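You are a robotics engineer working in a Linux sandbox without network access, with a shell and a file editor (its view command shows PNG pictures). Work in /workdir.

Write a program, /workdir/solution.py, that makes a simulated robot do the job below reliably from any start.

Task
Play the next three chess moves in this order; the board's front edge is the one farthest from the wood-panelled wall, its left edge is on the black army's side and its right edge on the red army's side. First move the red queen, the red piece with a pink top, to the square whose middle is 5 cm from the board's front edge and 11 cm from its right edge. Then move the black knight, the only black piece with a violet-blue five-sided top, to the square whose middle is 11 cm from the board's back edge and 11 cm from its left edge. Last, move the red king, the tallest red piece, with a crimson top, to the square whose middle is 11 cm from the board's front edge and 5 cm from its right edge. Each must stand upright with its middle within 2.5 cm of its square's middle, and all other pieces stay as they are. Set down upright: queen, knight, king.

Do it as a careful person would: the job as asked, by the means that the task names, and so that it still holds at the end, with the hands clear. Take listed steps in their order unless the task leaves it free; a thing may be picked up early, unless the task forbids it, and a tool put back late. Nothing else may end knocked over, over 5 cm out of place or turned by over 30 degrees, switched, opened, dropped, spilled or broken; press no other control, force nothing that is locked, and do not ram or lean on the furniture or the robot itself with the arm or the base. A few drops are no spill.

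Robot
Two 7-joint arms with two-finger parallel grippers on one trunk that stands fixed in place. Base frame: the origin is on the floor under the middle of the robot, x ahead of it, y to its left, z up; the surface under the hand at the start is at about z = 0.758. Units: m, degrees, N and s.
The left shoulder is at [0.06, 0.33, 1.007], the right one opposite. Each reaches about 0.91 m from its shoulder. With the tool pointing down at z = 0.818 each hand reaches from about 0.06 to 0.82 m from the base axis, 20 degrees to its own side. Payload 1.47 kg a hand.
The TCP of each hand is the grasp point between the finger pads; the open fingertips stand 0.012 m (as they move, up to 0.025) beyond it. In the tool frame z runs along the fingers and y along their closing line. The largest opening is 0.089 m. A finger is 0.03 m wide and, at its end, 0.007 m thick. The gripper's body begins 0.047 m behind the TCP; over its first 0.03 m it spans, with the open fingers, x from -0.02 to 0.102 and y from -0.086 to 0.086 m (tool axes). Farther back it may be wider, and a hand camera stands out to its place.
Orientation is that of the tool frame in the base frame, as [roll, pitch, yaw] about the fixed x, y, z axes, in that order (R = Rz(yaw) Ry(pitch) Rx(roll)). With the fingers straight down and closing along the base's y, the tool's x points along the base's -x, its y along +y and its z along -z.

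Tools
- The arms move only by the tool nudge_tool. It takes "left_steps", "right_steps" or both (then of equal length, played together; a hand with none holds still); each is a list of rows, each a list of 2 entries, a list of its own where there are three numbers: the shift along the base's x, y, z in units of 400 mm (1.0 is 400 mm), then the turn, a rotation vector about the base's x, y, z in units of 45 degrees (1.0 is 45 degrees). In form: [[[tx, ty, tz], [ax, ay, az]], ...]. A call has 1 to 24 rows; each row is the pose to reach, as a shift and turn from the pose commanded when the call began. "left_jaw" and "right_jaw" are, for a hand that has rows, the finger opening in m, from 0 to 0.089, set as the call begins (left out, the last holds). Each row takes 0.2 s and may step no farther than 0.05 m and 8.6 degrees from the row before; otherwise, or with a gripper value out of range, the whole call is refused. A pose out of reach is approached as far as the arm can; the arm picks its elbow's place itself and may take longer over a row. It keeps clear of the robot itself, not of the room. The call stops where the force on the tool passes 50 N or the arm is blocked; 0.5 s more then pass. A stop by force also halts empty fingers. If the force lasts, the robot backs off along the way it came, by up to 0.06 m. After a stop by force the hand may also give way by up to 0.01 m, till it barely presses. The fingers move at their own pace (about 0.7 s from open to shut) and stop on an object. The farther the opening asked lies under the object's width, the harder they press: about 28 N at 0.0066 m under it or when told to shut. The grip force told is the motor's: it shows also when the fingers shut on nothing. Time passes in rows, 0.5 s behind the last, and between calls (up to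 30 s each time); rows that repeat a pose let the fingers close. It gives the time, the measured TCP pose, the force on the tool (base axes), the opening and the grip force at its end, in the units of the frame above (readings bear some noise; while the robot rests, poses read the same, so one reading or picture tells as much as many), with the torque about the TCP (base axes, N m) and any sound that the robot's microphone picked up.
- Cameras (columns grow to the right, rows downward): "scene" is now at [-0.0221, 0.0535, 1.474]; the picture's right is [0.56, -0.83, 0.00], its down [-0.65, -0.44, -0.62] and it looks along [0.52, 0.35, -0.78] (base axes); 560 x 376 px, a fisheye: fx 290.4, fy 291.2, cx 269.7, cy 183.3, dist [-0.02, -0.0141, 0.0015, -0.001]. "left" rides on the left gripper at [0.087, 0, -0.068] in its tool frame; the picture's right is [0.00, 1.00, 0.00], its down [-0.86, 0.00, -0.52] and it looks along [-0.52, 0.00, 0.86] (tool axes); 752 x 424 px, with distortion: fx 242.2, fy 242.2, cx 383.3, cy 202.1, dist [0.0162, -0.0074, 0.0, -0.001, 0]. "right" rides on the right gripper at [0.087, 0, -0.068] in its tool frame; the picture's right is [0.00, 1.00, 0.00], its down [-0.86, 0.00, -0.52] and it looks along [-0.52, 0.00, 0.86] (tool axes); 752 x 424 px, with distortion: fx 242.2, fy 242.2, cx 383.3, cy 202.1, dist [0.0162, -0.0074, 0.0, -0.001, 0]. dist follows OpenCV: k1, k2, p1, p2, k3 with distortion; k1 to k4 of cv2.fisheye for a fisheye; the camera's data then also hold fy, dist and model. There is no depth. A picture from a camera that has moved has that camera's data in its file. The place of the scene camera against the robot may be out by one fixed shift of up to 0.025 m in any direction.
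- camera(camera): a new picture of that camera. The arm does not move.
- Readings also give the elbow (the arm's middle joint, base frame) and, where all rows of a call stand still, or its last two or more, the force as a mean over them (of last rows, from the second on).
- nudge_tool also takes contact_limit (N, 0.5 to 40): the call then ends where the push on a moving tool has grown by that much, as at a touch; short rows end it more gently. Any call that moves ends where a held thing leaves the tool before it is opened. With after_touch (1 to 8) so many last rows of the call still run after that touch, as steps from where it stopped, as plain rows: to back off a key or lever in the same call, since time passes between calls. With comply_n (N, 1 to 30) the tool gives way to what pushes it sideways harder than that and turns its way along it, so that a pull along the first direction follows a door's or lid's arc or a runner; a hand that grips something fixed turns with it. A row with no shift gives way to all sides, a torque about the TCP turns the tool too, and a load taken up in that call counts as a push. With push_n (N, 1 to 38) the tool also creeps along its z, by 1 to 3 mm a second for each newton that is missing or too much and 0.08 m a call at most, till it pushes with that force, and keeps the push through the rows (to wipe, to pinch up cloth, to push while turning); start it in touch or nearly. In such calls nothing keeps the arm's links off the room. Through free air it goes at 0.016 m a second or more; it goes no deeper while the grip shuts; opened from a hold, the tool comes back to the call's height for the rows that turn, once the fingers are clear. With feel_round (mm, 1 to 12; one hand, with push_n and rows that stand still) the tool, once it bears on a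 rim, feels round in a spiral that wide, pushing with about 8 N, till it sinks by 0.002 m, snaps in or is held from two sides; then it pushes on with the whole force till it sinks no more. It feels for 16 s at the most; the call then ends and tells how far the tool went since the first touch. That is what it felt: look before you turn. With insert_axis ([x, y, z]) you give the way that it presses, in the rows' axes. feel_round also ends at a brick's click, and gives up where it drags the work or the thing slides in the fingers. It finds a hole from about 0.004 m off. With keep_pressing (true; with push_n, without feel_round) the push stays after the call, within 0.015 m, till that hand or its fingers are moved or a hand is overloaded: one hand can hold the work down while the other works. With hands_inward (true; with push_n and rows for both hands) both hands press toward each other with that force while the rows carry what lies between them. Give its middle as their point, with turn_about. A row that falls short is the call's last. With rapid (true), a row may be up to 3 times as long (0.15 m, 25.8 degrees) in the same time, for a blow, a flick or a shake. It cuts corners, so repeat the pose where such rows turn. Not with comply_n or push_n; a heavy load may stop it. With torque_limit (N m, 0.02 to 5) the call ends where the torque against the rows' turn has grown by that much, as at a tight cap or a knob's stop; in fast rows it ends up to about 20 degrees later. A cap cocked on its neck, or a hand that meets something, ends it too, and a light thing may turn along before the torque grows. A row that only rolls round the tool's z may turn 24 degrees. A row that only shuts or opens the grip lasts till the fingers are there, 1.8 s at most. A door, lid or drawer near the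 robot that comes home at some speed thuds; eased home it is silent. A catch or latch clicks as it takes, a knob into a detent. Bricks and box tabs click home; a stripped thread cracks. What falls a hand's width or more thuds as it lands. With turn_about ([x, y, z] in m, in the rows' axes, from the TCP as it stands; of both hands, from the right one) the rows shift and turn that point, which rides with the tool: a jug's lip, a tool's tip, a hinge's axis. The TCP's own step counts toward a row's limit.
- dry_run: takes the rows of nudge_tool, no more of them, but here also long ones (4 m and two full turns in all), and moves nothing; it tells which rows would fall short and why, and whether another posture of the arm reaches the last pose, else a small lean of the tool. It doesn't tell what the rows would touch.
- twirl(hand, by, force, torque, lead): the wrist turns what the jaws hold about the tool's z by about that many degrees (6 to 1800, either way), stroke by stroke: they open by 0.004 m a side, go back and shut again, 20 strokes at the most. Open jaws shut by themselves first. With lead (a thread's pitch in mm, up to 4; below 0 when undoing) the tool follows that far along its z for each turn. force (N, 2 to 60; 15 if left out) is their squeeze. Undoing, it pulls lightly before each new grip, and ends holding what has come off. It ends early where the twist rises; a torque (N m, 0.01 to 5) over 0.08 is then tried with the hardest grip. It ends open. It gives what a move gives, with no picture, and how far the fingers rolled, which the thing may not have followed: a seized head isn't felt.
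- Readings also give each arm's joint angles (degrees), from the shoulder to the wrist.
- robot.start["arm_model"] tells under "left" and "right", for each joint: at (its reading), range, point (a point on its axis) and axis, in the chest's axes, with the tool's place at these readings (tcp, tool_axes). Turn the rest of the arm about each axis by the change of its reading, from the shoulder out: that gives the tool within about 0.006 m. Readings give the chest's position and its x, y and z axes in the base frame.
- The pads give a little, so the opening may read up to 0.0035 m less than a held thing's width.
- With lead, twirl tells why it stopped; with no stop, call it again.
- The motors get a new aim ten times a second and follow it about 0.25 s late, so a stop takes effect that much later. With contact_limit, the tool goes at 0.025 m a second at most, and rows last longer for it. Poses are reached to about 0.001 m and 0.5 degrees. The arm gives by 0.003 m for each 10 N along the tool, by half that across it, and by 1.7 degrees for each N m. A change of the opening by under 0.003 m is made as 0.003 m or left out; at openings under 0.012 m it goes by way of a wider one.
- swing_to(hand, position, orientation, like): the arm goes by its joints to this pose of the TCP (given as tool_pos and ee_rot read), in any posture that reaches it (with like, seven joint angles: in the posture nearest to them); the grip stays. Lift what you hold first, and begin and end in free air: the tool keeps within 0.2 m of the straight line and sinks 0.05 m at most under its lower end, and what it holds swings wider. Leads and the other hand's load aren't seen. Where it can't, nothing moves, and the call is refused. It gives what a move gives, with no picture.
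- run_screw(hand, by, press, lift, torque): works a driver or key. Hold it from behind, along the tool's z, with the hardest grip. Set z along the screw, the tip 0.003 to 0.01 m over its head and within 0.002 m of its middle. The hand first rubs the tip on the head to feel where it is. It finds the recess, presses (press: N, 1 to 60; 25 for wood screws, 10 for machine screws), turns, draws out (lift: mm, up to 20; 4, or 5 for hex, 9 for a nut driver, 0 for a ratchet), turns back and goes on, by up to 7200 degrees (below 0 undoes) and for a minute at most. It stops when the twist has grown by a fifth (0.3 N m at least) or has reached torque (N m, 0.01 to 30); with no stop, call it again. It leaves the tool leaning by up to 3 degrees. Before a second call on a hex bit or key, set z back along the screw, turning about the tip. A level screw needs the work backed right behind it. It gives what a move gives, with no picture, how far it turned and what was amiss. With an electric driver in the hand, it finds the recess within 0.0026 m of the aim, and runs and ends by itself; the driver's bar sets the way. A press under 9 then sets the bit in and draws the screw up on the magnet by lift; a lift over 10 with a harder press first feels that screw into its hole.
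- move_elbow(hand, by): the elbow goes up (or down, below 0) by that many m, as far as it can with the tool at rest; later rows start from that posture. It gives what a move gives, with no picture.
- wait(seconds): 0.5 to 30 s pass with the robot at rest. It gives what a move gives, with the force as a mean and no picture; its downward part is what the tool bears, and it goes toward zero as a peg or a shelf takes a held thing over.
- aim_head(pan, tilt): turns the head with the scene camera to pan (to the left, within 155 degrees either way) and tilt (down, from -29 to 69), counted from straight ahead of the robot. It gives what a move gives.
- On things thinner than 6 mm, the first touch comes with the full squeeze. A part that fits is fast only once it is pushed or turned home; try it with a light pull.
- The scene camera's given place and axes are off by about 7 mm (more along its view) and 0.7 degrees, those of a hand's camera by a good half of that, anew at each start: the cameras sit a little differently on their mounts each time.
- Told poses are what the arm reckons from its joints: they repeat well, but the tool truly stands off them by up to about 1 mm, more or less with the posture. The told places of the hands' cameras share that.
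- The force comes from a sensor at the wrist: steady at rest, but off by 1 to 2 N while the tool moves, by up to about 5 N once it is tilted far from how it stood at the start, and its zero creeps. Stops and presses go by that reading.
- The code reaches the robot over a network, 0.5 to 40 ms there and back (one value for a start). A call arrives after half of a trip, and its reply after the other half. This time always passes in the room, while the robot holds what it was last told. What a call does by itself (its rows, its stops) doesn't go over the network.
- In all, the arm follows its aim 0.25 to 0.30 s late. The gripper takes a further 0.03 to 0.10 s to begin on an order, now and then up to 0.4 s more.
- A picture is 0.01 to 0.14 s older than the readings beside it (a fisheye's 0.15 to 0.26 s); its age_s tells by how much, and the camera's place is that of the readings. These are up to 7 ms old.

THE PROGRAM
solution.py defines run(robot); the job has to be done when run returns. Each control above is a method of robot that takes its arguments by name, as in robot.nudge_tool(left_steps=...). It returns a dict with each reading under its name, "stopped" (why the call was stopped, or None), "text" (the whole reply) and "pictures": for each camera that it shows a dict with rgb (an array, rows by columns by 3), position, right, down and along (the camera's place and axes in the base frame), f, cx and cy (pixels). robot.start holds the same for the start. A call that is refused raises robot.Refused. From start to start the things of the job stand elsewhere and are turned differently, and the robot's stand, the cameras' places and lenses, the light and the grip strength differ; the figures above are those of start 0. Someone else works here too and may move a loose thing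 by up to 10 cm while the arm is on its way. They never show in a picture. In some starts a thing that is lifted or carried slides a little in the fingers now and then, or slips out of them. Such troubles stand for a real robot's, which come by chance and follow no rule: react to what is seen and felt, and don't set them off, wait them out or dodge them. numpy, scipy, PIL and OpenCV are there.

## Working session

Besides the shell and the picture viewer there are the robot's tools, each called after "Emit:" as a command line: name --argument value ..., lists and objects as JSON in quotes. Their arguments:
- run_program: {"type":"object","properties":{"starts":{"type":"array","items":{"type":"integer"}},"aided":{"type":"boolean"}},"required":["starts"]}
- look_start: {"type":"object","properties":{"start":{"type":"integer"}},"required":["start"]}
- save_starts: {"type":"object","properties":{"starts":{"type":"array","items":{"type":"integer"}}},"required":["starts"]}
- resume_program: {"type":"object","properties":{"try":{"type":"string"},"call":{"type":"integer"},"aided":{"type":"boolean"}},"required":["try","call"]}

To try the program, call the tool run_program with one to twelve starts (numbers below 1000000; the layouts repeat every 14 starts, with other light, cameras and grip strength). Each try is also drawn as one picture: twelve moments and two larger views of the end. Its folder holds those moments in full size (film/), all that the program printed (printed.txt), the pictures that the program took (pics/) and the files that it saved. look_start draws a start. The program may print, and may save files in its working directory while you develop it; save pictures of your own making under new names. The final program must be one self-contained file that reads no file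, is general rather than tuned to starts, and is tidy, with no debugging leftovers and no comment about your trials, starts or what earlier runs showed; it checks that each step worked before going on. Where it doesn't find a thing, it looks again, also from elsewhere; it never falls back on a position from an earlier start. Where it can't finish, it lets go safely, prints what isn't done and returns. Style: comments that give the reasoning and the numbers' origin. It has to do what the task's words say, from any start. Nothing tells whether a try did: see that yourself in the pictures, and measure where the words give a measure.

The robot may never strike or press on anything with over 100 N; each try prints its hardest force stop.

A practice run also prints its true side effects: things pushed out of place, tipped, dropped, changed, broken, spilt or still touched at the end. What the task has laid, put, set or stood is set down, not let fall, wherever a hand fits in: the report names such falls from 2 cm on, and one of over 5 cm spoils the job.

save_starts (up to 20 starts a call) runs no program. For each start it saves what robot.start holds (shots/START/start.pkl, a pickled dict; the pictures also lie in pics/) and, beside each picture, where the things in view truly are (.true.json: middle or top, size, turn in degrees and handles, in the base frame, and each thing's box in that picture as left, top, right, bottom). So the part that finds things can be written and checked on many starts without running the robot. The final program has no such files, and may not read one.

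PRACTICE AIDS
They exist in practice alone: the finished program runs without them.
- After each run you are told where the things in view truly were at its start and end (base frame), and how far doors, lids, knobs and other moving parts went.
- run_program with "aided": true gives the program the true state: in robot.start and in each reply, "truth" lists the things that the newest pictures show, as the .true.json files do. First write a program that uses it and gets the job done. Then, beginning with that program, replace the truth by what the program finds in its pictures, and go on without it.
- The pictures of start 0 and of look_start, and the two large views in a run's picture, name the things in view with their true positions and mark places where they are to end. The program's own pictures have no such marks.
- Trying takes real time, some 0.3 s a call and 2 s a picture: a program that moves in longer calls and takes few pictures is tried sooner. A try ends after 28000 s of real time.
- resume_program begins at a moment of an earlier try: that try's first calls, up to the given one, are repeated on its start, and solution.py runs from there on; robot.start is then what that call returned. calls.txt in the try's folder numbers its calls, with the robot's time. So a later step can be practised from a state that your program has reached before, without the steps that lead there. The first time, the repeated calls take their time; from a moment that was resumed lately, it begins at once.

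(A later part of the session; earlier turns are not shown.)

Emit:
run_program --starts '[17,18,19,20,21,22,23,24,25,26]'

```text
start 17: the program ran to its end; ended at 198 s after 117 calls; force stops 0; side effects: none; picture: runs/012_start17/film.png
truly, at the start (base frame, m): chess queen middle [0.714, -0.052, 0.801], turned -31.0 degrees; chess square g5 top [0.63, 0.034, 0.778], turned -90.0 degrees; chess knight middle [0.656, 0.097, 0.798], turned -78.0 degrees; chess square d4 top [0.712, 0.066, 0.778], turned -90.0 degrees; chess king middle [0.685, -0.051, 0.803], turned -48.0 degrees; chess square e7 top [0.686, -0.022, 0.778], turned -90.0 degrees; chess rook middle [0.596, 0.148, 0.795], turned -90.0 degrees; usb plug middle [0.573, 0.278, 0.762], turned -124.0 degrees; chess pawn middle [0.601, 0.12, 0.793], turned -52.0 degrees; chess rook middle [0.604, -0.052, 0.795], turned -91.0 degrees; chess knight middle [0.632, -0.053, 0.798], turned -60.0 degrees; chess pawn middle [0.627, 0.12, 0.793], turned 60.0 degrees; chess bishop middle [0.659, 0.147, 0.798], turned 2.0 degrees; chess bishop middle [0.657, -0.05, 0.798], turned -4.0 degrees; chess pawn middle [0.654, 0.122, 0.793], turned -60.0 degrees; chess pawn middle [0.604, -0.021, 0.793], turned -98.0 degrees
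truly, at the end (base frame, m): chess queen middle [0.63, 0.035, 0.801], turned -31.0 degrees; chess square g5 top [0.63, 0.034, 0.778], turned -90.0 degrees; chess knight middle [0.713, 0.066, 0.798], turned -79.0 degrees; chess square d4 top [0.712, 0.066, 0.778], turned -90.0 degrees; chess king middle [0.684, -0.022, 0.803], turned -47.0 degrees; chess square e7 top [0.686, -0.022, 0.778], turned -90.0 degrees; usb lead middle [0.722, 0.357, 0.76]; clock start key middle [0.786, -0.505, 0.787], slid to -0.0 (shut 0.0, open 0.002); usb plug middle [0.573, 0.278, 0.762], turned -124.0 degrees; clock minutes key middle [0.786, -0.55, 0.787], slid to -0.0 (shut 0.0, open 0.002); clock rocker middle [0.813, -0.55, 0.787], turned to 6.0 degrees (shut -6.0, open 6.0); clock clear key middle [0.786, -0.595, 0.787], slid to -0.0 (shut 0.0, open 0.002); clock battery lid middle [0.85, -0.55, 0.787], turned to -0.0 degrees (shut 0.0, open 110.0); chess clock middle [0.82, -0.55, 0.764], turned -90.0 degrees; chess king middle [0.686, 0.154, 0.803], turned -10.0 degrees; chess rook middle [0.596, 0.148, 0.795], turned -90.0 degrees
truly, parts that move: clock start key slides from 0 (shut) to 2 (open) mm: -0 at the start, -0 to -0 on the way, -0 at the end; clock minutes key slides from 0 (shut) to 2 (open) mm: -0 at the start, -0 to -0 on the way, -0 at the end; clock rocker turns from -6 (shut) to 6 (open) degrees: 6 at the start, 6 to 6 on the way, 6 at the end; clock clear key slides from 0 (shut) to 2 (open) mm: -0 at the start, -0 to -0 on the way, -0 at the end; clock battery lid turns from 0 (shut) to 110 (open) degrees: -0 at the start, -0 to -0 on the way, -0 at the end; chess board half turns from 0 (shut) to 180 (open) degrees: 0 at the start, 0 to 0 on the way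, 0 at the end
 S l 31 [121, 66, 30]
 S r 31 [121, 66, 30]
queen 714,-52 r h4 l10 r5.2 d22 up19 sh -0,-0 -0,-0|20.8 -0|20.8 -0|20.8 0|20.8 -0|20.8 0|down -0.4 S r 31 [1, 66, 29]
knight 654,97 l h-90 l10 r5.4 d22 up15 sh 1,0 1,1|20.4 0|20.4 1|20.4 1|down 0.9 S l 31 [1, 1, 30]
king 684,-52 r h5 l5 r5.8 d22 up15 sh 2,1 3,1|19.6 1|19.6 1|down 0.5 S r 31 [1, 1, 1]

start 18: the program ran to its end; ended at 163 s after 101 calls; force stops 0; side effects: none; picture: runs/012_start18/film.png
truly, at the start (base frame, m): chess queen middle [0.714, -0.152, 0.801], turned -31.0 degrees; chess square g5 top [0.63, -0.066, 0.778], turned -90.0 degrees; chess knight middle [0.656, -0.003, 0.798], turned -78.0 degrees; chess square d4 top [0.712, -0.034, 0.778], turned -90.0 degrees; chess king middle [0.685, -0.151, 0.803], turned -48.0 degrees; chess square e7 top [0.686, -0.122, 0.778], turned -90.0 degrees; chess rook middle [0.596, 0.048, 0.795], turned -90.0 degrees; chess pawn middle [0.601, 0.02, 0.793], turned -52.0 degrees; usb plug middle [0.573, 0.178, 0.762], turned -124.0 degrees; chess pawn middle [0.627, 0.02, 0.793], turned 60.0 degrees; chess bishop middle [0.659, 0.047, 0.798], turned 2.0 degrees; chess pawn middle [0.654, 0.022, 0.793], turned -60.0 degrees; chess king middle [0.686, 0.054, 0.803], turned -10.0 degrees; chess pawn middle [0.681, 0.021, 0.793], turned 0.0 degrees; chess queen middle [0.712, 0.055, 0.801], turned -60.0 degrees; chess rook middle [0.604, -0.152, 0.795], turned -91.0 degrees
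truly, at the end (base frame, m): chess queen middle [0.629, -0.066, 0.801], turned -32.0 degrees; chess square g5 top [0.63, -0.066, 0.778], turned -90.0 degrees; chess knight middle [0.714, -0.034, 0.798], turned -78.0 degrees; chess square d4 top [0.712, -0.034, 0.778], turned -90.0 degrees; chess king middle [0.683, -0.123, 0.803], turned -47.0 degrees; chess square e7 top [0.686, -0.122, 0.778], turned -90.0 degrees; usb lead middle [0.722, 0.257, 0.76]; clock start key middle [0.786, -0.605, 0.787], slid to -0.0 (shut 0.0, open 0.002); chess knight middle [0.632, -0.153, 0.798], turned -60.0 degrees; chess rook middle [0.604, -0.152, 0.795], turned -91.0 degrees; chess bishop middle [0.657, -0.15, 0.798], turned -4.0 degrees; clock minutes key middle [0.786, -0.65, 0.787], slid to -0.0 (shut 0.0, open 0.002); usb plug middle [0.573, 0.178, 0.762], turned -124.0 degrees; clock rocker middle [0.813, -0.65, 0.787], turned to 6.0 degrees (shut -6.0, open 6.0); chess bishop middle [0.743, -0.152, 0.798], turned -32.0 degrees; chess pawn middle [0.628, -0.122, 0.793], turned -140.0 degrees
truly, parts that move: clock start key slides from 0 (shut) to 2 (open) mm: -0 at the start, -0 to -0 on the way, -0 at the end; clock minutes key slides from 0 (shut) to 2 (open) mm: -0 at the start, -0 to -0 on the way, -0 at the end; clock rocker turns from -6 (shut) to 6 (open) degrees: 6 at the start, 6 to 6 on the way, 6 at the end; chess board half turns from 0 (shut) to 180 (open) degrees: 0 at the start, 0 to 0 on the way, 0 at the end
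 S r 31 [121, 66, 29]
queen 714,-152 r h8 l0 r5.9 d22 up25 sh 1,-0 1,-0|20.7 -0|20.7 0|20.7 0|20.7 -0|20.7 1|down 0.3 S r 31 [0, 66, 29]
knight 655,-2 r h87 l15 r5.0 d22 up15 sh -1,0 -1,-0|20.5 0|20.5 1|20.5 1|down 0.5 S r 31 [0, 1, 29]
king 684,-151 r h5 l0 r6.4 d22 up15 sh 2,-0 3,-0|19.6 -1|19.6 -0|down -0.3 S r 31 [1, 0, 2]

start 19: the program ran to its end; ended at 195 s after 118 calls; force stops 0; side effects: none; picture: runs/012_start19/film.png
truly, at the start (base frame, m): chess queen middle [0.714, -0.102, 0.801], turned -31.0 degrees; chess square g5 top [0.63, -0.016, 0.778], turned -90.0 degrees; chess knight middle [0.656, 0.047, 0.798], turned -78.0 degrees; chess square d4 top [0.712, 0.016, 0.778], turned -90.0 degrees; chess king middle [0.685, -0.101, 0.803], turned -48.0 degrees; chess square e7 top [0.686, -0.072, 0.778], turned -90.0 degrees; usb plug middle [0.573, 0.228, 0.762], turned -124.0 degrees; chess rook middle [0.596, 0.098, 0.795], turned -90.0 degrees; chess pawn middle [0.601, 0.07, 0.793], turned -52.0 degrees; chess pawn middle [0.627, 0.07, 0.793], turned 60.0 degrees; chess bishop middle [0.659, 0.097, 0.798], turned 2.0 degrees; chess pawn middle [0.654, 0.072, 0.793], turned -60.0 degrees; chess king middle [0.686, 0.104, 0.803], turned -10.0 degrees; chess rook middle [0.604, -0.102, 0.795], turned -91.0 degrees; chess queen middle [0.712, 0.105, 0.801], turned -60.0 degrees; chess pawn middle [0.604, -0.071, 0.793], turned -98.0 degrees
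truly, at the end (base frame, m): chess queen middle [0.629, -0.016, 0.801], turned -31.0 degrees; chess square g5 top [0.63, -0.016, 0.778], turned -90.0 degrees; chess knight middle [0.713, 0.016, 0.798], turned -79.0 degrees; chess square d4 top [0.712, 0.016, 0.778], turned -90.0 degrees; chess king middle [0.684, -0.072, 0.803], turned -47.0 degrees; chess square e7 top [0.686, -0.072, 0.778], turned -90.0 degrees; usb lead middle [0.722, 0.307, 0.76]; clock start key middle [0.786, -0.555, 0.787], slid to -0.0 (shut 0.0, open 0.002); usb plug middle [0.573, 0.228, 0.762], turned -124.0 degrees; clock minutes key middle [0.786, -0.6, 0.787], slid to -0.0 (shut 0.0, open 0.002); clock rocker middle [0.813, -0.6, 0.787], turned to 6.0 degrees (shut -6.0, open 6.0); clock clear key middle [0.786, -0.645, 0.787], slid to -0.0 (shut 0.0, open 0.002); clock battery lid middle [0.85, -0.6, 0.787], turned to -0.0 degrees (shut 0.0, open 110.0); chess clock middle [0.82, -0.6, 0.764], turned -90.0 degrees; chess knight middle [0.632, -0.103, 0.798], turned -60.0 degrees; chess king middle [0.686, 0.104, 0.803], turned -10.0 degrees
truly, parts that move: clock start key slides from 0 (shut) to 2 (open) mm: -0 at the start, -0 to -0 on the way, -0 at the end; clock minutes key slides from 0 (shut) to 2 (open) mm: -0 at the start, -0 to -0 on the way, -0 at the end; clock rocker turns from -6 (shut) to 6 (open) degrees: 6 at the start, 6 to 6 on the way, 6 at the end; clock clear key slides from 0 (shut) to 2 (open) mm: -0 at the start, -0 to -0 on the way, -0 at the end; clock battery lid turns from 0 (shut) to 110 (open) degrees: -0 at the start, -0 to -0 on the way, -0 at the end; chess board half turns from 0 (shut) to 180 (open) degrees: 0 at the start, 0 to 0 on the way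, 0 at the end
 S l 31 [121, 66, 29]
 S r 31 [122, 66, 30]
queen 713,-103 r h8 l5 r5.0 d22 up25 sh 0,0 -1,0|20.8 0|20.8 0|20.8 -0|20.8 0|20.8 -0|down 0.3 S r 31 [0, 66, 30]
knight 654,47 l h-90 l20 r5.4 d19 up15 sh 0,0 0,0|20.4 1|20.4 0|20.4 0|down 0.4 S l 31 [1, 1, 29]
king 684,-102 r h5 l0 r6.5 d22 up15 sh 1,-0 1,0|19.6 -1|19.6 -1|19.6 -1|down -0.2 S r 31 [1, 1, 1]

start 20: the program ran to its end; ended at 198 s after 118 calls; force stops 0; side effects: none; picture: runs/012_start20/film.png
truly, at the start (base frame, m): chess queen middle [0.714, -0.052, 0.801], turned -31.0 degrees; chess square g5 top [0.63, 0.034, 0.778], turned -90.0 degrees; chess knight middle [0.656, 0.097, 0.798], turned -78.0 degrees; chess square d4 top [0.712, 0.066, 0.778], turned -90.0 degrees; chess king middle [0.685, -0.051, 0.803], turned -48.0 degrees; chess square e7 top [0.686, -0.022, 0.778], turned -90.0 degrees; chess rook middle [0.596, 0.148, 0.795], turned -90.0 degrees; chess rook middle [0.604, -0.052, 0.795], turned -91.0 degrees; chess pawn middle [0.601, 0.12, 0.793], turned -52.0 degrees; chess pawn middle [0.604, -0.021, 0.793], turned -98.0 degrees; chess knight middle [0.632, -0.053, 0.798], turned -60.0 degrees; chess pawn middle [0.627, 0.12, 0.793], turned 60.0 degrees; chess pawn middle [0.628, -0.022, 0.793], turned -140.0 degrees; chess bishop middle [0.657, -0.05, 0.798], turned -4.0 degrees; usb plug middle [0.573, 0.278, 0.762], turned -124.0 degrees; chess bishop middle [0.659, 0.147, 0.798], turned 2.0 degrees
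truly, at the end (base frame, m): chess queen middle [0.629, 0.035, 0.801], turned -31.0 degrees; chess square g5 top [0.63, 0.034, 0.778], turned -90.0 degrees; chess knight middle [0.714, 0.068, 0.798], turned -78.0 degrees; chess square d4 top [0.712, 0.066, 0.778], turned -90.0 degrees; chess king middle [0.685, -0.022, 0.803], turned -47.0 degrees; chess square e7 top [0.686, -0.022, 0.778], turned -90.0 degrees; usb lead middle [0.722, 0.357, 0.76]; clock start key middle [0.786, -0.505, 0.787], slid to -0.0 (shut 0.0, open 0.002); usb plug middle [0.573, 0.278, 0.762], turned -124.0 degrees; clock minutes key middle [0.786, -0.55, 0.787], slid to -0.0 (shut 0.0, open 0.002); clock rocker middle [0.813, -0.55, 0.787], turned to 6.0 degrees (shut -6.0, open 6.0); clock clear key middle [0.786, -0.595, 0.787], slid to -0.0 (shut 0.0, open 0.002); clock battery lid middle [0.85, -0.55, 0.787], turned to -0.0 degrees (shut 0.0, open 110.0); chess clock middle [0.82, -0.55, 0.764], turned -90.0 degrees; chess king middle [0.686, 0.154, 0.803], turned -10.0 degrees; chess bishop middle [0.659, 0.147, 0.798], turned 2.0 degrees
truly, parts that move: clock start key slides from 0 (shut) to 2 (open) mm: -0 at the start, -0 to -0 on the way, -0 at the end; clock minutes key slides from 0 (shut) to 2 (open) mm: -0 at the start, -0 to -0 on the way, -0 at the end; clock rocker turns from -6 (shut) to 6 (open) degrees: 6 at the start, 6 to 6 on the way, 6 at the end; clock clear key slides from 0 (shut) to 2 (open) mm: -0 at the start, -0 to -0 on the way, -0 at the end; clock battery lid turns from 0 (shut) to 110 (open) degrees: -0 at the start, -0 to -0 on the way, -0 at the end; chess board half turns from 0 (shut) to 180 (open) degrees: 0 at the start, 0 to 0 on the way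, 0 at the end
 S l 31 [121, 66, 29]
 S r 31 [122, 66, 30]
queen 715,-52 r h4 l10 r5.5 d22 up19 sh -1,-0 -0,-0|20.8 -0|20.8 -0|20.8 0|20.8 -0|20.8 -0|down -0.3 S r 31 [1, 66, 30]
knight 654,97 l h-90 l10 r5.2 d22 up15 sh 1,-1 1,-2|20.3 -1|20.3 -0|20.3 -0|down -0.4 S l 31 [1, 2, 29]
king 685,-51 r h5 l5 r5.0 d22 up15 sh -0,-0 0,-0|19.5 -1|19.5 -0|19.5 -0|down 0.5 S r 31 [1, 1, 0]

start 21: the program ran to its end; ended at 169 s after 103 calls; force stops 0; side effects: none; picture: runs/012_start21/film.png
truly, at the start (base frame, m): chess queen middle [0.714, -0.152, 0.801], turned -31.0 degrees; chess square g5 top [0.63, -0.066, 0.778], turned -90.0 degrees; chess knight middle [0.656, -0.003, 0.798], turned -78.0 degrees; chess square d4 top [0.712, -0.034, 0.778], turned -90.0 degrees; chess king middle [0.685, -0.151, 0.803], turned -48.0 degrees; chess square e7 top [0.686, -0.122, 0.778], turned -90.0 degrees; chess rook middle [0.604, -0.152, 0.795], turned -91.0 degrees; chess pawn middle [0.604, -0.121, 0.793], turned -98.0 degrees; chess knight middle [0.632, -0.153, 0.798], turned -60.0 degrees; chess pawn middle [0.628, -0.122, 0.793], turned -140.0 degrees; chess rook middle [0.596, 0.048, 0.795], turned -90.0 degrees; chess bishop middle [0.657, -0.15, 0.798], turned -4.0 degrees; chess pawn middle [0.601, 0.02, 0.793], turned -52.0 degrees; chess pawn middle [0.656, -0.121, 0.793], turned -35.0 degrees; usb plug middle [0.573, 0.178, 0.762], turned -124.0 degrees; chess pawn middle [0.627, 0.02, 0.793], turned 60.0 degrees
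truly, at the end (base frame, m): chess queen middle [0.628, -0.065, 0.801], turned -55.0 degrees; chess square g5 top [0.63, -0.066, 0.778], turned -90.0 degrees; chess knight middle [0.714, -0.034, 0.798], turned -78.0 degrees; chess square d4 top [0.712, -0.034, 0.778], turned -90.0 degrees; chess king middle [0.684, -0.12, 0.803], turned -47.0 degrees; chess square e7 top [0.686, -0.122, 0.778], turned -90.0 degrees; usb lead middle [0.722, 0.257, 0.76]; clock start key middle [0.786, -0.605, 0.787], slid to -0.0 (shut 0.0, open 0.002); chess knight middle [0.632, -0.153, 0.798], turned -60.0 degrees; chess rook middle [0.604, -0.152, 0.795], turned -91.0 degrees; chess bishop middle [0.657, -0.15, 0.798], turned -4.0 degrees; clock minutes key middle [0.786, -0.65, 0.787], slid to -0.0 (shut 0.0, open 0.002); usb plug middle [0.573, 0.178, 0.762], turned -124.0 degrees; clock rocker middle [0.813, -0.65, 0.787], turned to 6.0 degrees (shut -6.0, open 6.0); chess bishop middle [0.743, -0.152, 0.798], turned -32.0 degrees; chess pawn middle [0.628, -0.122, 0.793], turned -140.0 degrees
truly, parts that move: clock start key slides from 0 (shut) to 2 (open) mm: -0 at the start, -0 to -0 on the way, -0 at the end; clock minutes key slides from 0 (shut) to 2 (open) mm: -0 at the start, -0 to -0 on the way, -0 at the end; clock rocker turns from -6 (shut) to 6 (open) degrees: 6 at the start, 6 to 6 on the way, 6 at the end; chess board half turns from 0 (shut) to 180 (open) degrees: 0 at the start, 0 to 0 on the way, 0 at the end
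 S r 31 [121, 66, 30]
queen 713,-151 r h8 l0 r5.9 d22 up25 sh 1,0 1,-0|20.8 -0|20.8 -0|20.8 -0|19.2 0|19.2 0|down 0.4 S r 31 [1, 66, 29]
knight 655,-2 r h87 l15 r5.1 d22 up15 sh -0,0 -0,0|20.4 -0|20.4 1|20.4 1|down 0.0 S r 31 [1, 0, 29]
king 684,-151 r h5 l0 r6.2 d22 up15 sh 1,-0 2,-0|19.6 -1|19.6 -0|19.6 -0|down -0.0 S r 31 [1, 0, 2]

start 22: the program ran to its end; ended at 197 s after 118 calls; force stops 0; side effects: none; picture: runs/012_start22/film.png
truly, at the start (base frame, m): chess queen middle [0.714, -0.102, 0.801], turned -31.0 degrees; chess square g5 top [0.63, -0.016, 0.778], turned -90.0 degrees; chess knight middle [0.656, 0.047, 0.798], turned -78.0 degrees; chess square d4 top [0.712, 0.016, 0.778], turned -90.0 degrees; chess king middle [0.685, -0.101, 0.803], turned -48.0 degrees; chess square e7 top [0.686, -0.072, 0.778], turned -90.0 degrees; usb plug middle [0.573, 0.228, 0.762], turned -124.0 degrees; chess rook middle [0.596, 0.098, 0.795], turned -90.0 degrees; chess king middle [0.686, 0.104, 0.803], turned -10.0 degrees; chess bishop middle [0.659, 0.097, 0.798], turned 2.0 degrees; usb lead middle [0.722, 0.307, 0.76]; chess queen middle [0.712, 0.105, 0.801], turned -60.0 degrees; chess rook middle [0.604, -0.102, 0.795], turned -91.0 degrees; chess pawn middle [0.601, 0.07, 0.793], turned -52.0 degrees; chess pawn middle [0.627, 0.07, 0.793], turned 60.0 degrees; chess pawn middle [0.654, 0.072, 0.793], turned -60.0 degrees
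truly, at the end (base frame, m): chess queen middle [0.631, -0.016, 0.801], turned -32.0 degrees; chess square g5 top [0.63, -0.016, 0.778], turned -90.0 degrees; chess knight middle [0.714, 0.017, 0.798], turned -79.0 degrees; chess square d4 top [0.712, 0.016, 0.778], turned -90.0 degrees; chess king middle [0.685, -0.072, 0.803], turned -47.0 degrees; chess square e7 top [0.686, -0.072, 0.778], turned -90.0 degrees; usb lead middle [0.722, 0.307, 0.76]; usb plug middle [0.573, 0.228, 0.762], turned -124.0 degrees; clock rocker middle [0.813, -0.6, 0.787], turned to 6.0 degrees (shut -6.0, open 6.0); clock battery lid middle [0.85, -0.6, 0.787], turned to -0.0 degrees (shut 0.0, open 110.0); chess clock middle [0.82, -0.6, 0.764], turned -90.0 degrees; chess knight middle [0.632, -0.103, 0.798], turned -60.0 degrees; chess king middle [0.686, 0.104, 0.803], turned -10.0 degrees; chess rook middle [0.604, -0.102, 0.795], turned -91.0 degrees; chess bishop middle [0.657, -0.1, 0.798], turned -4.0 degrees; chess rook middle [0.596, 0.098, 0.795], turned -90.0 degrees
truly, parts that move: clock minutes key slides from 0 (shut) to 2 (open) mm: -0 at the start, -0 to -0 on the way, -0 at the end; clock rocker turns from -6 (shut) to 6 (open) degrees: 6 at the start, 6 to 6 on the way, 6 at the end; clock clear key slides from 0 (shut) to 2 (open) mm: -0 at the start, -0 to -0 on the way, -0 at the end; clock battery lid turns from 0 (shut) to 110 (open) degrees: -0 at the start, -0 to -0 on the way, -0 at the end; chess board half turns from 0 (shut) to 180 (open) degrees: 0 at the start, 0 to 0 on the way, 0 at the end
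 S l 31 [121, 66, 29]
 S r 31 [122, 66, 30]
queen 714,-103 r h8 l5 r5.1 d22 up25 sh -1,1 -2,0|20.9 1|20.9 1|20.9 1|20.9 1|20.9 1|down 0.6 S r 31 [2, 66, 30]
knight 654,47 l h-90 l20 r5.6 d19 up15 sh 1,-1 1,-1|20.5 1|20.5 1|20.5 0|down -0.2 S l 31 [2, 1, 29]
king 684,-101 r h5 l0 r6.7 d22 up15 sh 0,-1 -1,-1|19.6 0|19.6 0|19.6 0|down 0.5 S r 31 [2, 1, 0]

start 23: the program ran to its end; ended at 199 s after 118 calls; force stops 0; side effects: none; picture: runs/012_start23/film.png
truly, at the start (base frame, m): chess square g5 top [0.63, 0.034, 0.778], turned -90.0 degrees; chess knight middle [0.656, 0.097, 0.798], turned -78.0 degrees; chess square d4 top [0.712, 0.066, 0.778], turned -90.0 degrees; chess king middle [0.685, -0.051, 0.803], turned -48.0 degrees; chess square e7 top [0.686, -0.022, 0.778], turned -90.0 degrees; chess rook middle [0.604, -0.052, 0.795], turned -91.0 degrees; chess knight middle [0.632, -0.053, 0.798], turned -60.0 degrees; chess bishop middle [0.657, -0.05, 0.798], turned -4.0 degrees; chess pawn middle [0.604, -0.021, 0.793], turned -98.0 degrees; chess pawn middle [0.628, -0.021, 0.793], turned -140.0 degrees; chess pawn middle [0.656, -0.021, 0.793], turned -35.0 degrees; chess rook middle [0.596, 0.148, 0.795], turned -90.0 degrees; chess pawn middle [0.601, 0.12, 0.793], turned -52.0 degrees; usb plug middle [0.573, 0.278, 0.762], turned -124.0 degrees; chess board middle [0.701, -0.013, 0.769], turned -90.0 degrees; chess pawn middle [0.627, 0.12, 0.793], turned 60.0 degrees
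truly, at the end (base frame, m): chess queen middle [0.628, 0.035, 0.801], turned -31.0 degrees; chess square g5 top [0.63, 0.034, 0.778], turned -90.0 degrees; chess knight middle [0.714, 0.068, 0.798], turned -78.0 degrees; chess square d4 top [0.712, 0.066, 0.778], turned -90.0 degrees; chess king middle [0.686, -0.023, 0.803], turned -48.0 degrees; chess square e7 top [0.686, -0.022, 0.778], turned -90.0 degrees; usb lead middle [0.721, 0.357, 0.76]; usb plug middle [0.573, 0.278, 0.762], turned -124.0 degrees; clock rocker middle [0.813, -0.549, 0.787], turned to 6.0 degrees (shut -6.0, open 6.0); clock battery lid middle [0.851, -0.55, 0.787], turned to -0.0 degrees (shut 0.0, open 110.0); chess clock middle [0.82, -0.55, 0.764], turned -90.0 degrees; chess king middle [0.686, 0.154, 0.803], turned -10.0 degrees; chess bishop middle [0.659, 0.147, 0.798], turned 2.0 degrees; chess rook middle [0.596, 0.148, 0.795], turned -90.0 degrees; chess queen middle [0.712, 0.156, 0.801], turned -60.0 degrees; chess bishop middle [0.735, 0.152, 0.798], turned 10.0 degrees
truly, parts that move: clock start key slides from 0 (shut) to 2 (open) mm: -0 at the start, -0 to -0 on the way, -0 at the end; clock minutes key slides from 0 (shut) to 2 (open) mm: -0 at the start, -0 to -0 on the way, -0 at the end; clock rocker turns from -6 (shut) to 6 (open) degrees: 6 at the start, 6 to 6 on the way, 6 at the end; clock clear key slides from 0 (shut) to 2 (open) mm: -0 at the start, -0 to -0 on the way, -0 at the end; clock battery lid turns from 0 (shut) to 110 (open) degrees: -0 at the start, -0 to -0 on the way, -0 at the end; chess board half turns from 0 (shut) to 180 (open) degrees: 0 at the start, 0 to 0 on the way, 0 at the end
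 S l 31 [121, 66, 29]
 S r 31 [122, 66, 30]
queen 714,-52 r h4 l10 r5.6 d22 up19 sh -0,0 -1,0|20.7 0|20.7 0|20.7 0|20.7 0|20.7 -0|down 0.1 S r 31 [1, 66, 30]
knight 654,98 l h-90 l10 r5.4 d22 up15 sh -1,-3 -0,-3|20.4 -0|20.4 1|20.4 0|down 0.0 S l 31 [1, 2, 29]
king 683,-51 r h5 l5 r5.1 d22 up15 sh -0,1 -1,1|19.7 -0|19.7 0|19.7 0|down 0.7 S r 31 [1, 2, 1]

start 24: the program ran to its end; ended at 165 s after 103 calls; force stops 0; side effects: none; picture: runs/012_start24/film.png
truly, at the start (base frame, m): chess queen middle [0.714, -0.152, 0.801], turned -31.0 degrees; chess square g5 top [0.63, -0.066, 0.778], turned -90.0 degrees; chess knight middle [0.656, -0.003, 0.798], turned -78.0 degrees; chess square d4 top [0.712, -0.034, 0.778], turned -90.0 degrees; chess king middle [0.685, -0.151, 0.803], turned -48.0 degrees; chess square e7 top [0.686, -0.122, 0.778], turned -90.0 degrees; chess rook middle [0.596, 0.048, 0.795], turned -90.0 degrees; chess rook middle [0.604, -0.152, 0.795], turned -91.0 degrees; chess knight middle [0.632, -0.153, 0.798], turned -60.0 degrees; chess pawn middle [0.601, 0.02, 0.793], turned -52.0 degrees; chess bishop middle [0.657, -0.15, 0.798], turned -4.0 degrees; chess pawn middle [0.627, 0.02, 0.793], turned 60.0 degrees; chess pawn middle [0.604, -0.121, 0.793], turned -98.0 degrees; chess bishop middle [0.659, 0.047, 0.798], turned 2.0 degrees; chess pawn middle [0.628, -0.122, 0.793], turned -140.0 degrees; usb plug middle [0.573, 0.178, 0.762], turned -124.0 degrees
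truly, at the end (base frame, m): chess queen middle [0.628, -0.066, 0.801], turned -32.0 degrees; chess square g5 top [0.63, -0.066, 0.778], turned -90.0 degrees; chess knight middle [0.714, -0.035, 0.798], turned -78.0 degrees; chess square d4 top [0.712, -0.034, 0.778], turned -90.0 degrees; chess king middle [0.684, -0.122, 0.803], turned -47.0 degrees; chess square e7 top [0.686, -0.122, 0.778], turned -90.0 degrees; usb lead middle [0.722, 0.257, 0.76]; clock start key middle [0.786, -0.605, 0.787], slid to -0.0 (shut 0.0, open 0.002); chess knight middle [0.632, -0.153, 0.798], turned -60.0 degrees; chess rook middle [0.604, -0.152, 0.795], turned -91.0 degrees; chess bishop middle [0.657, -0.15, 0.798], turned -4.0 degrees; clock minutes key middle [0.786, -0.65, 0.787], slid to -0.0 (shut 0.0, open 0.002); usb plug middle [0.573, 0.178, 0.762], turned -124.0 degrees; clock rocker middle [0.813, -0.65, 0.787], turned to 6.0 degrees (shut -6.0, open 6.0); chess bishop middle [0.743, -0.152, 0.798], turned -32.0 degrees; chess pawn middle [0.628, -0.122, 0.793], turned -140.0 degrees
truly, parts that move: clock start key slides from 0 (shut) to 2 (open) mm: -0 at the start, -0 to -0 on the way, -0 at the end; clock minutes key slides from 0 (shut) to 2 (open) mm: -0 at the start, -0 to -0 on the way, -0 at the end; clock rocker turns from -6 (shut) to 6 (open) degrees: 6 at the start, 6 to 6 on the way, 6 at the end; chess board half turns from 0 (shut) to 180 (open) degrees: 0 at the start, 0 to 0 on the way, 0 at the end
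 S r 31 [121, 66, 29]
queen 714,-152 r h8 l0 r6.1 d22 up25 sh 0,-0 1,-1|20.7 0|20.7 0|20.7 0|20.7 0|20.7 -0|down -0.0 S r 31 [1, 66, 29]
knight 655,-3 r h87 l15 r4.7 d22 up15 sh 0,1 0,1|20.4 0|20.4 -0|20.4 -0|down 0.3 S r 31 [1, 1, 29]
king 685,-151 r h5 l0 r5.9 d22 up15 sh 0,-1 2,-1|19.6 -1|19.6 0|19.6 0|down 1.0 S r 31 [1, 1, 2]

start 25: the program ran to its end; ended at 194 s after 117 calls; force stops 0; side effects: none; picture: runs/012_start25/film.png
truly, at the start (base frame, m): chess queen middle [0.714, -0.102, 0.801], turned -31.0 degrees; chess square g5 top [0.63, -0.016, 0.778], turned -90.0 degrees; chess knight middle [0.656, 0.047, 0.798], turned -78.0 degrees; chess square d4 top [0.712, 0.016, 0.778], turned -90.0 degrees; chess king middle [0.685, -0.101, 0.803], turned -48.0 degrees; chess square e7 top [0.686, -0.072, 0.778], turned -90.0 degrees; chess rook middle [0.604, -0.102, 0.795], turned -91.0 degrees; chess pawn middle [0.604, -0.071, 0.793], turned -98.0 degrees; chess knight middle [0.632, -0.103, 0.798], turned -60.0 degrees; chess rook middle [0.596, 0.098, 0.795], turned -90.0 degrees; chess pawn middle [0.628, -0.071, 0.793], turned -140.0 degrees; usb plug middle [0.573, 0.228, 0.762], turned -124.0 degrees; chess bishop middle [0.657, -0.1, 0.798], turned -4.0 degrees; chess pawn middle [0.601, 0.07, 0.793], turned -52.0 degrees; chess pawn middle [0.656, -0.071, 0.793], turned -35.0 degrees; chess pawn middle [0.627, 0.07, 0.793], turned 60.0 degrees
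truly, at the end (base frame, m): chess queen middle [0.628, -0.016, 0.801], turned -31.0 degrees; chess square g5 top [0.63, -0.016, 0.778], turned -90.0 degrees; chess knight middle [0.714, 0.015, 0.798], turned -78.0 degrees; chess square d4 top [0.712, 0.016, 0.778], turned -90.0 degrees; chess king middle [0.684, -0.071, 0.803], turned -47.0 degrees; chess square e7 top [0.686, -0.072, 0.778], turned -90.0 degrees; usb lead middle [0.721, 0.307, 0.76]; clock start key middle [0.786, -0.555, 0.787], slid to -0.0 (shut 0.0, open 0.002); usb plug middle [0.573, 0.228, 0.762], turned -124.0 degrees; clock minutes key middle [0.786, -0.6, 0.787], slid to -0.0 (shut 0.0, open 0.002); clock rocker middle [0.813, -0.599, 0.787], turned to 6.0 degrees (shut -6.0, open 6.0); clock clear key middle [0.786, -0.645, 0.787], slid to -0.0 (shut 0.0, open 0.002); clock battery lid middle [0.851, -0.6, 0.787], turned to -0.0 degrees (shut 0.0, open 110.0); chess clock middle [0.82, -0.6, 0.764], turned -90.0 degrees; chess knight middle [0.632, -0.103, 0.798], turned -60.0 degrees; chess king middle [0.686, 0.104, 0.803], turned -10.0 degrees
truly, parts that move: clock start key slides from 0 (shut) to 2 (open) mm: -0 at the start, -0 to -0 on the way, -0 at the end; clock minutes key slides from 0 (shut) to 2 (open) mm: -0 at the start, -0 to -0 on the way, -0 at the end; clock rocker turns from -6 (shut) to 6 (open) degrees: 6 at the start, 6 to 6 on the way, 6 at the end; clock clear key slides from 0 (shut) to 2 (open) mm: -0 at the start, -0 to -0 on the way, -0 at the end; clock battery lid turns from 0 (shut) to 110 (open) degrees: -0 at the start, -0 to -0 on the way, -0 at the end; chess board half turns from 0 (shut) to 180 (open) degrees: 0 at the start, 0 to 0 on the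 way, 0 at the end
 S r 31 [121, 66, 29]
queen 714,-102 r h8 l5 r5.0 d22 up25 sh 1,0 1,-0|20.8 -0|20.8 -1|20.8 -1|20.8 -1|20.8 -1|down -0.4 S r 31 [0, 66, 29]
 S l 31 [2, 67, 30]
knight 654,47 l h-90 l20 r5.6 d19 up15 sh 0,0 0,0|20.5 1|20.5 1|20.5 1|down 0.4 S l 31 [1, 2, 30]
king 685,-101 r h5 l0 r6.4 d22 up15 sh 1,0 1,0|19.5 -1|19.5 -1|19.5 -1|down -0.1 S r 31 [0, 2, 1]

start 26: the program ran to its end; ended at 190 s after 117 calls; force stops 0; side effects: none; picture: runs/012_start26/film.png
truly, at the start (base frame, m): chess queen middle [0.714, -0.102, 0.801], turned -31.0 degrees; chess square g5 top [0.63, -0.016, 0.778], turned -90.0 degrees; chess knight middle [0.656, 0.047, 0.798], turned -78.0 degrees; chess square d4 top [0.712, 0.016, 0.778], turned -90.0 degrees; chess king middle [0.685, -0.101, 0.803], turned -48.0 degrees; chess square e7 top [0.686, -0.072, 0.778], turned -90.0 degrees; chess rook middle [0.596, 0.098, 0.795], turned -90.0 degrees; chess pawn middle [0.601, 0.07, 0.793], turned -52.0 degrees; usb plug middle [0.573, 0.228, 0.762], turned -124.0 degrees; chess bishop middle [0.659, 0.097, 0.798], turned 2.0 degrees; chess pawn middle [0.627, 0.07, 0.793], turned 60.0 degrees; chess king middle [0.686, 0.104, 0.803], turned -10.0 degrees; chess pawn middle [0.654, 0.072, 0.793], turned -60.0 degrees; chess pawn middle [0.681, 0.071, 0.793], turned 0.0 degrees; chess queen middle [0.712, 0.105, 0.801], turned -60.0 degrees; chess rook middle [0.604, -0.102, 0.795], turned -91.0 degrees
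truly, at the end (base frame, m): chess queen middle [0.63, -0.016, 0.801], turned -32.0 degrees; chess square g5 top [0.63, -0.016, 0.778], turned -90.0 degrees; chess knight middle [0.714, 0.016, 0.798], turned -78.0 degrees; chess square d4 top [0.712, 0.016, 0.778], turned -90.0 degrees; chess king middle [0.684, -0.072, 0.803], turned -47.0 degrees; chess square e7 top [0.686, -0.072, 0.778], turned -90.0 degrees; usb lead middle [0.722, 0.307, 0.76]; clock start key middle [0.786, -0.555, 0.787], slid to -0.0 (shut 0.0, open 0.002); usb plug middle [0.573, 0.228, 0.762], turned -124.0 degrees; clock minutes key middle [0.786, -0.6, 0.787], slid to -0.0 (shut 0.0, open 0.002); clock rocker middle [0.813, -0.6, 0.787], turned to 6.0 degrees (shut -6.0, open 6.0); clock clear key middle [0.786, -0.645, 0.787], slid to -0.0 (shut 0.0, open 0.002); clock battery lid middle [0.85, -0.6, 0.787], turned to -0.0 degrees (shut 0.0, open 110.0); chess clock middle [0.82, -0.6, 0.764], turned -90.0 degrees; chess king middle [0.686, 0.104, 0.803], turned -10.0 degrees; chess knight middle [0.632, -0.103, 0.798], turned -60.0 degrees
truly, parts that move: clock start key slides from 0 (shut) to 2 (open) mm: -0 at the start, -0 to -0 on the way, -0 at the end; clock minutes key slides from 0 (shut) to 2 (open) mm: -0 at the start, -0 to -0 on the way, -0 at the end; clock rocker turns from -6 (shut) to 6 (open) degrees: 6 at the start, 6 to 6 on the way, 6 at the end; clock clear key slides from 0 (shut) to 2 (open) mm: -0 at the start, -0 to -0 on the way, -0 at the end; clock battery lid turns from 0 (shut) to 110 (open) degrees: -0 at the start, -0 to -0 on the way, -0 at the end; chess board half turns from 0 (shut) to 180 (open) degrees: 0 at the start, 0 to 0 on the way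, 0 at the end
 S r 31 [121, 66, 30]
queen 714,-101 r h8 l5 r5.0 d22 up25 sh 0,-1 0,-1|20.7 0|20.7 0|20.7 1|20.7 -0|20.7 -0|down 0.2 S r 31 [2, 66, 29]
 S l 31 [1, 67, 30]
knight 656,48 l h-89 l20 r5.6 d19 up15 sh 1,0 1,0|20.4 0|20.4 1|20.4 0|down -0.1 S l 31 [1, 1, 30]
king 686,-101 r h5 l0 r6.7 d22 up15 sh 1,0 3,0|19.6 -1|19.6 -1|19.6 -1|down -0.2 S r 31 [2, 1, 1]
```

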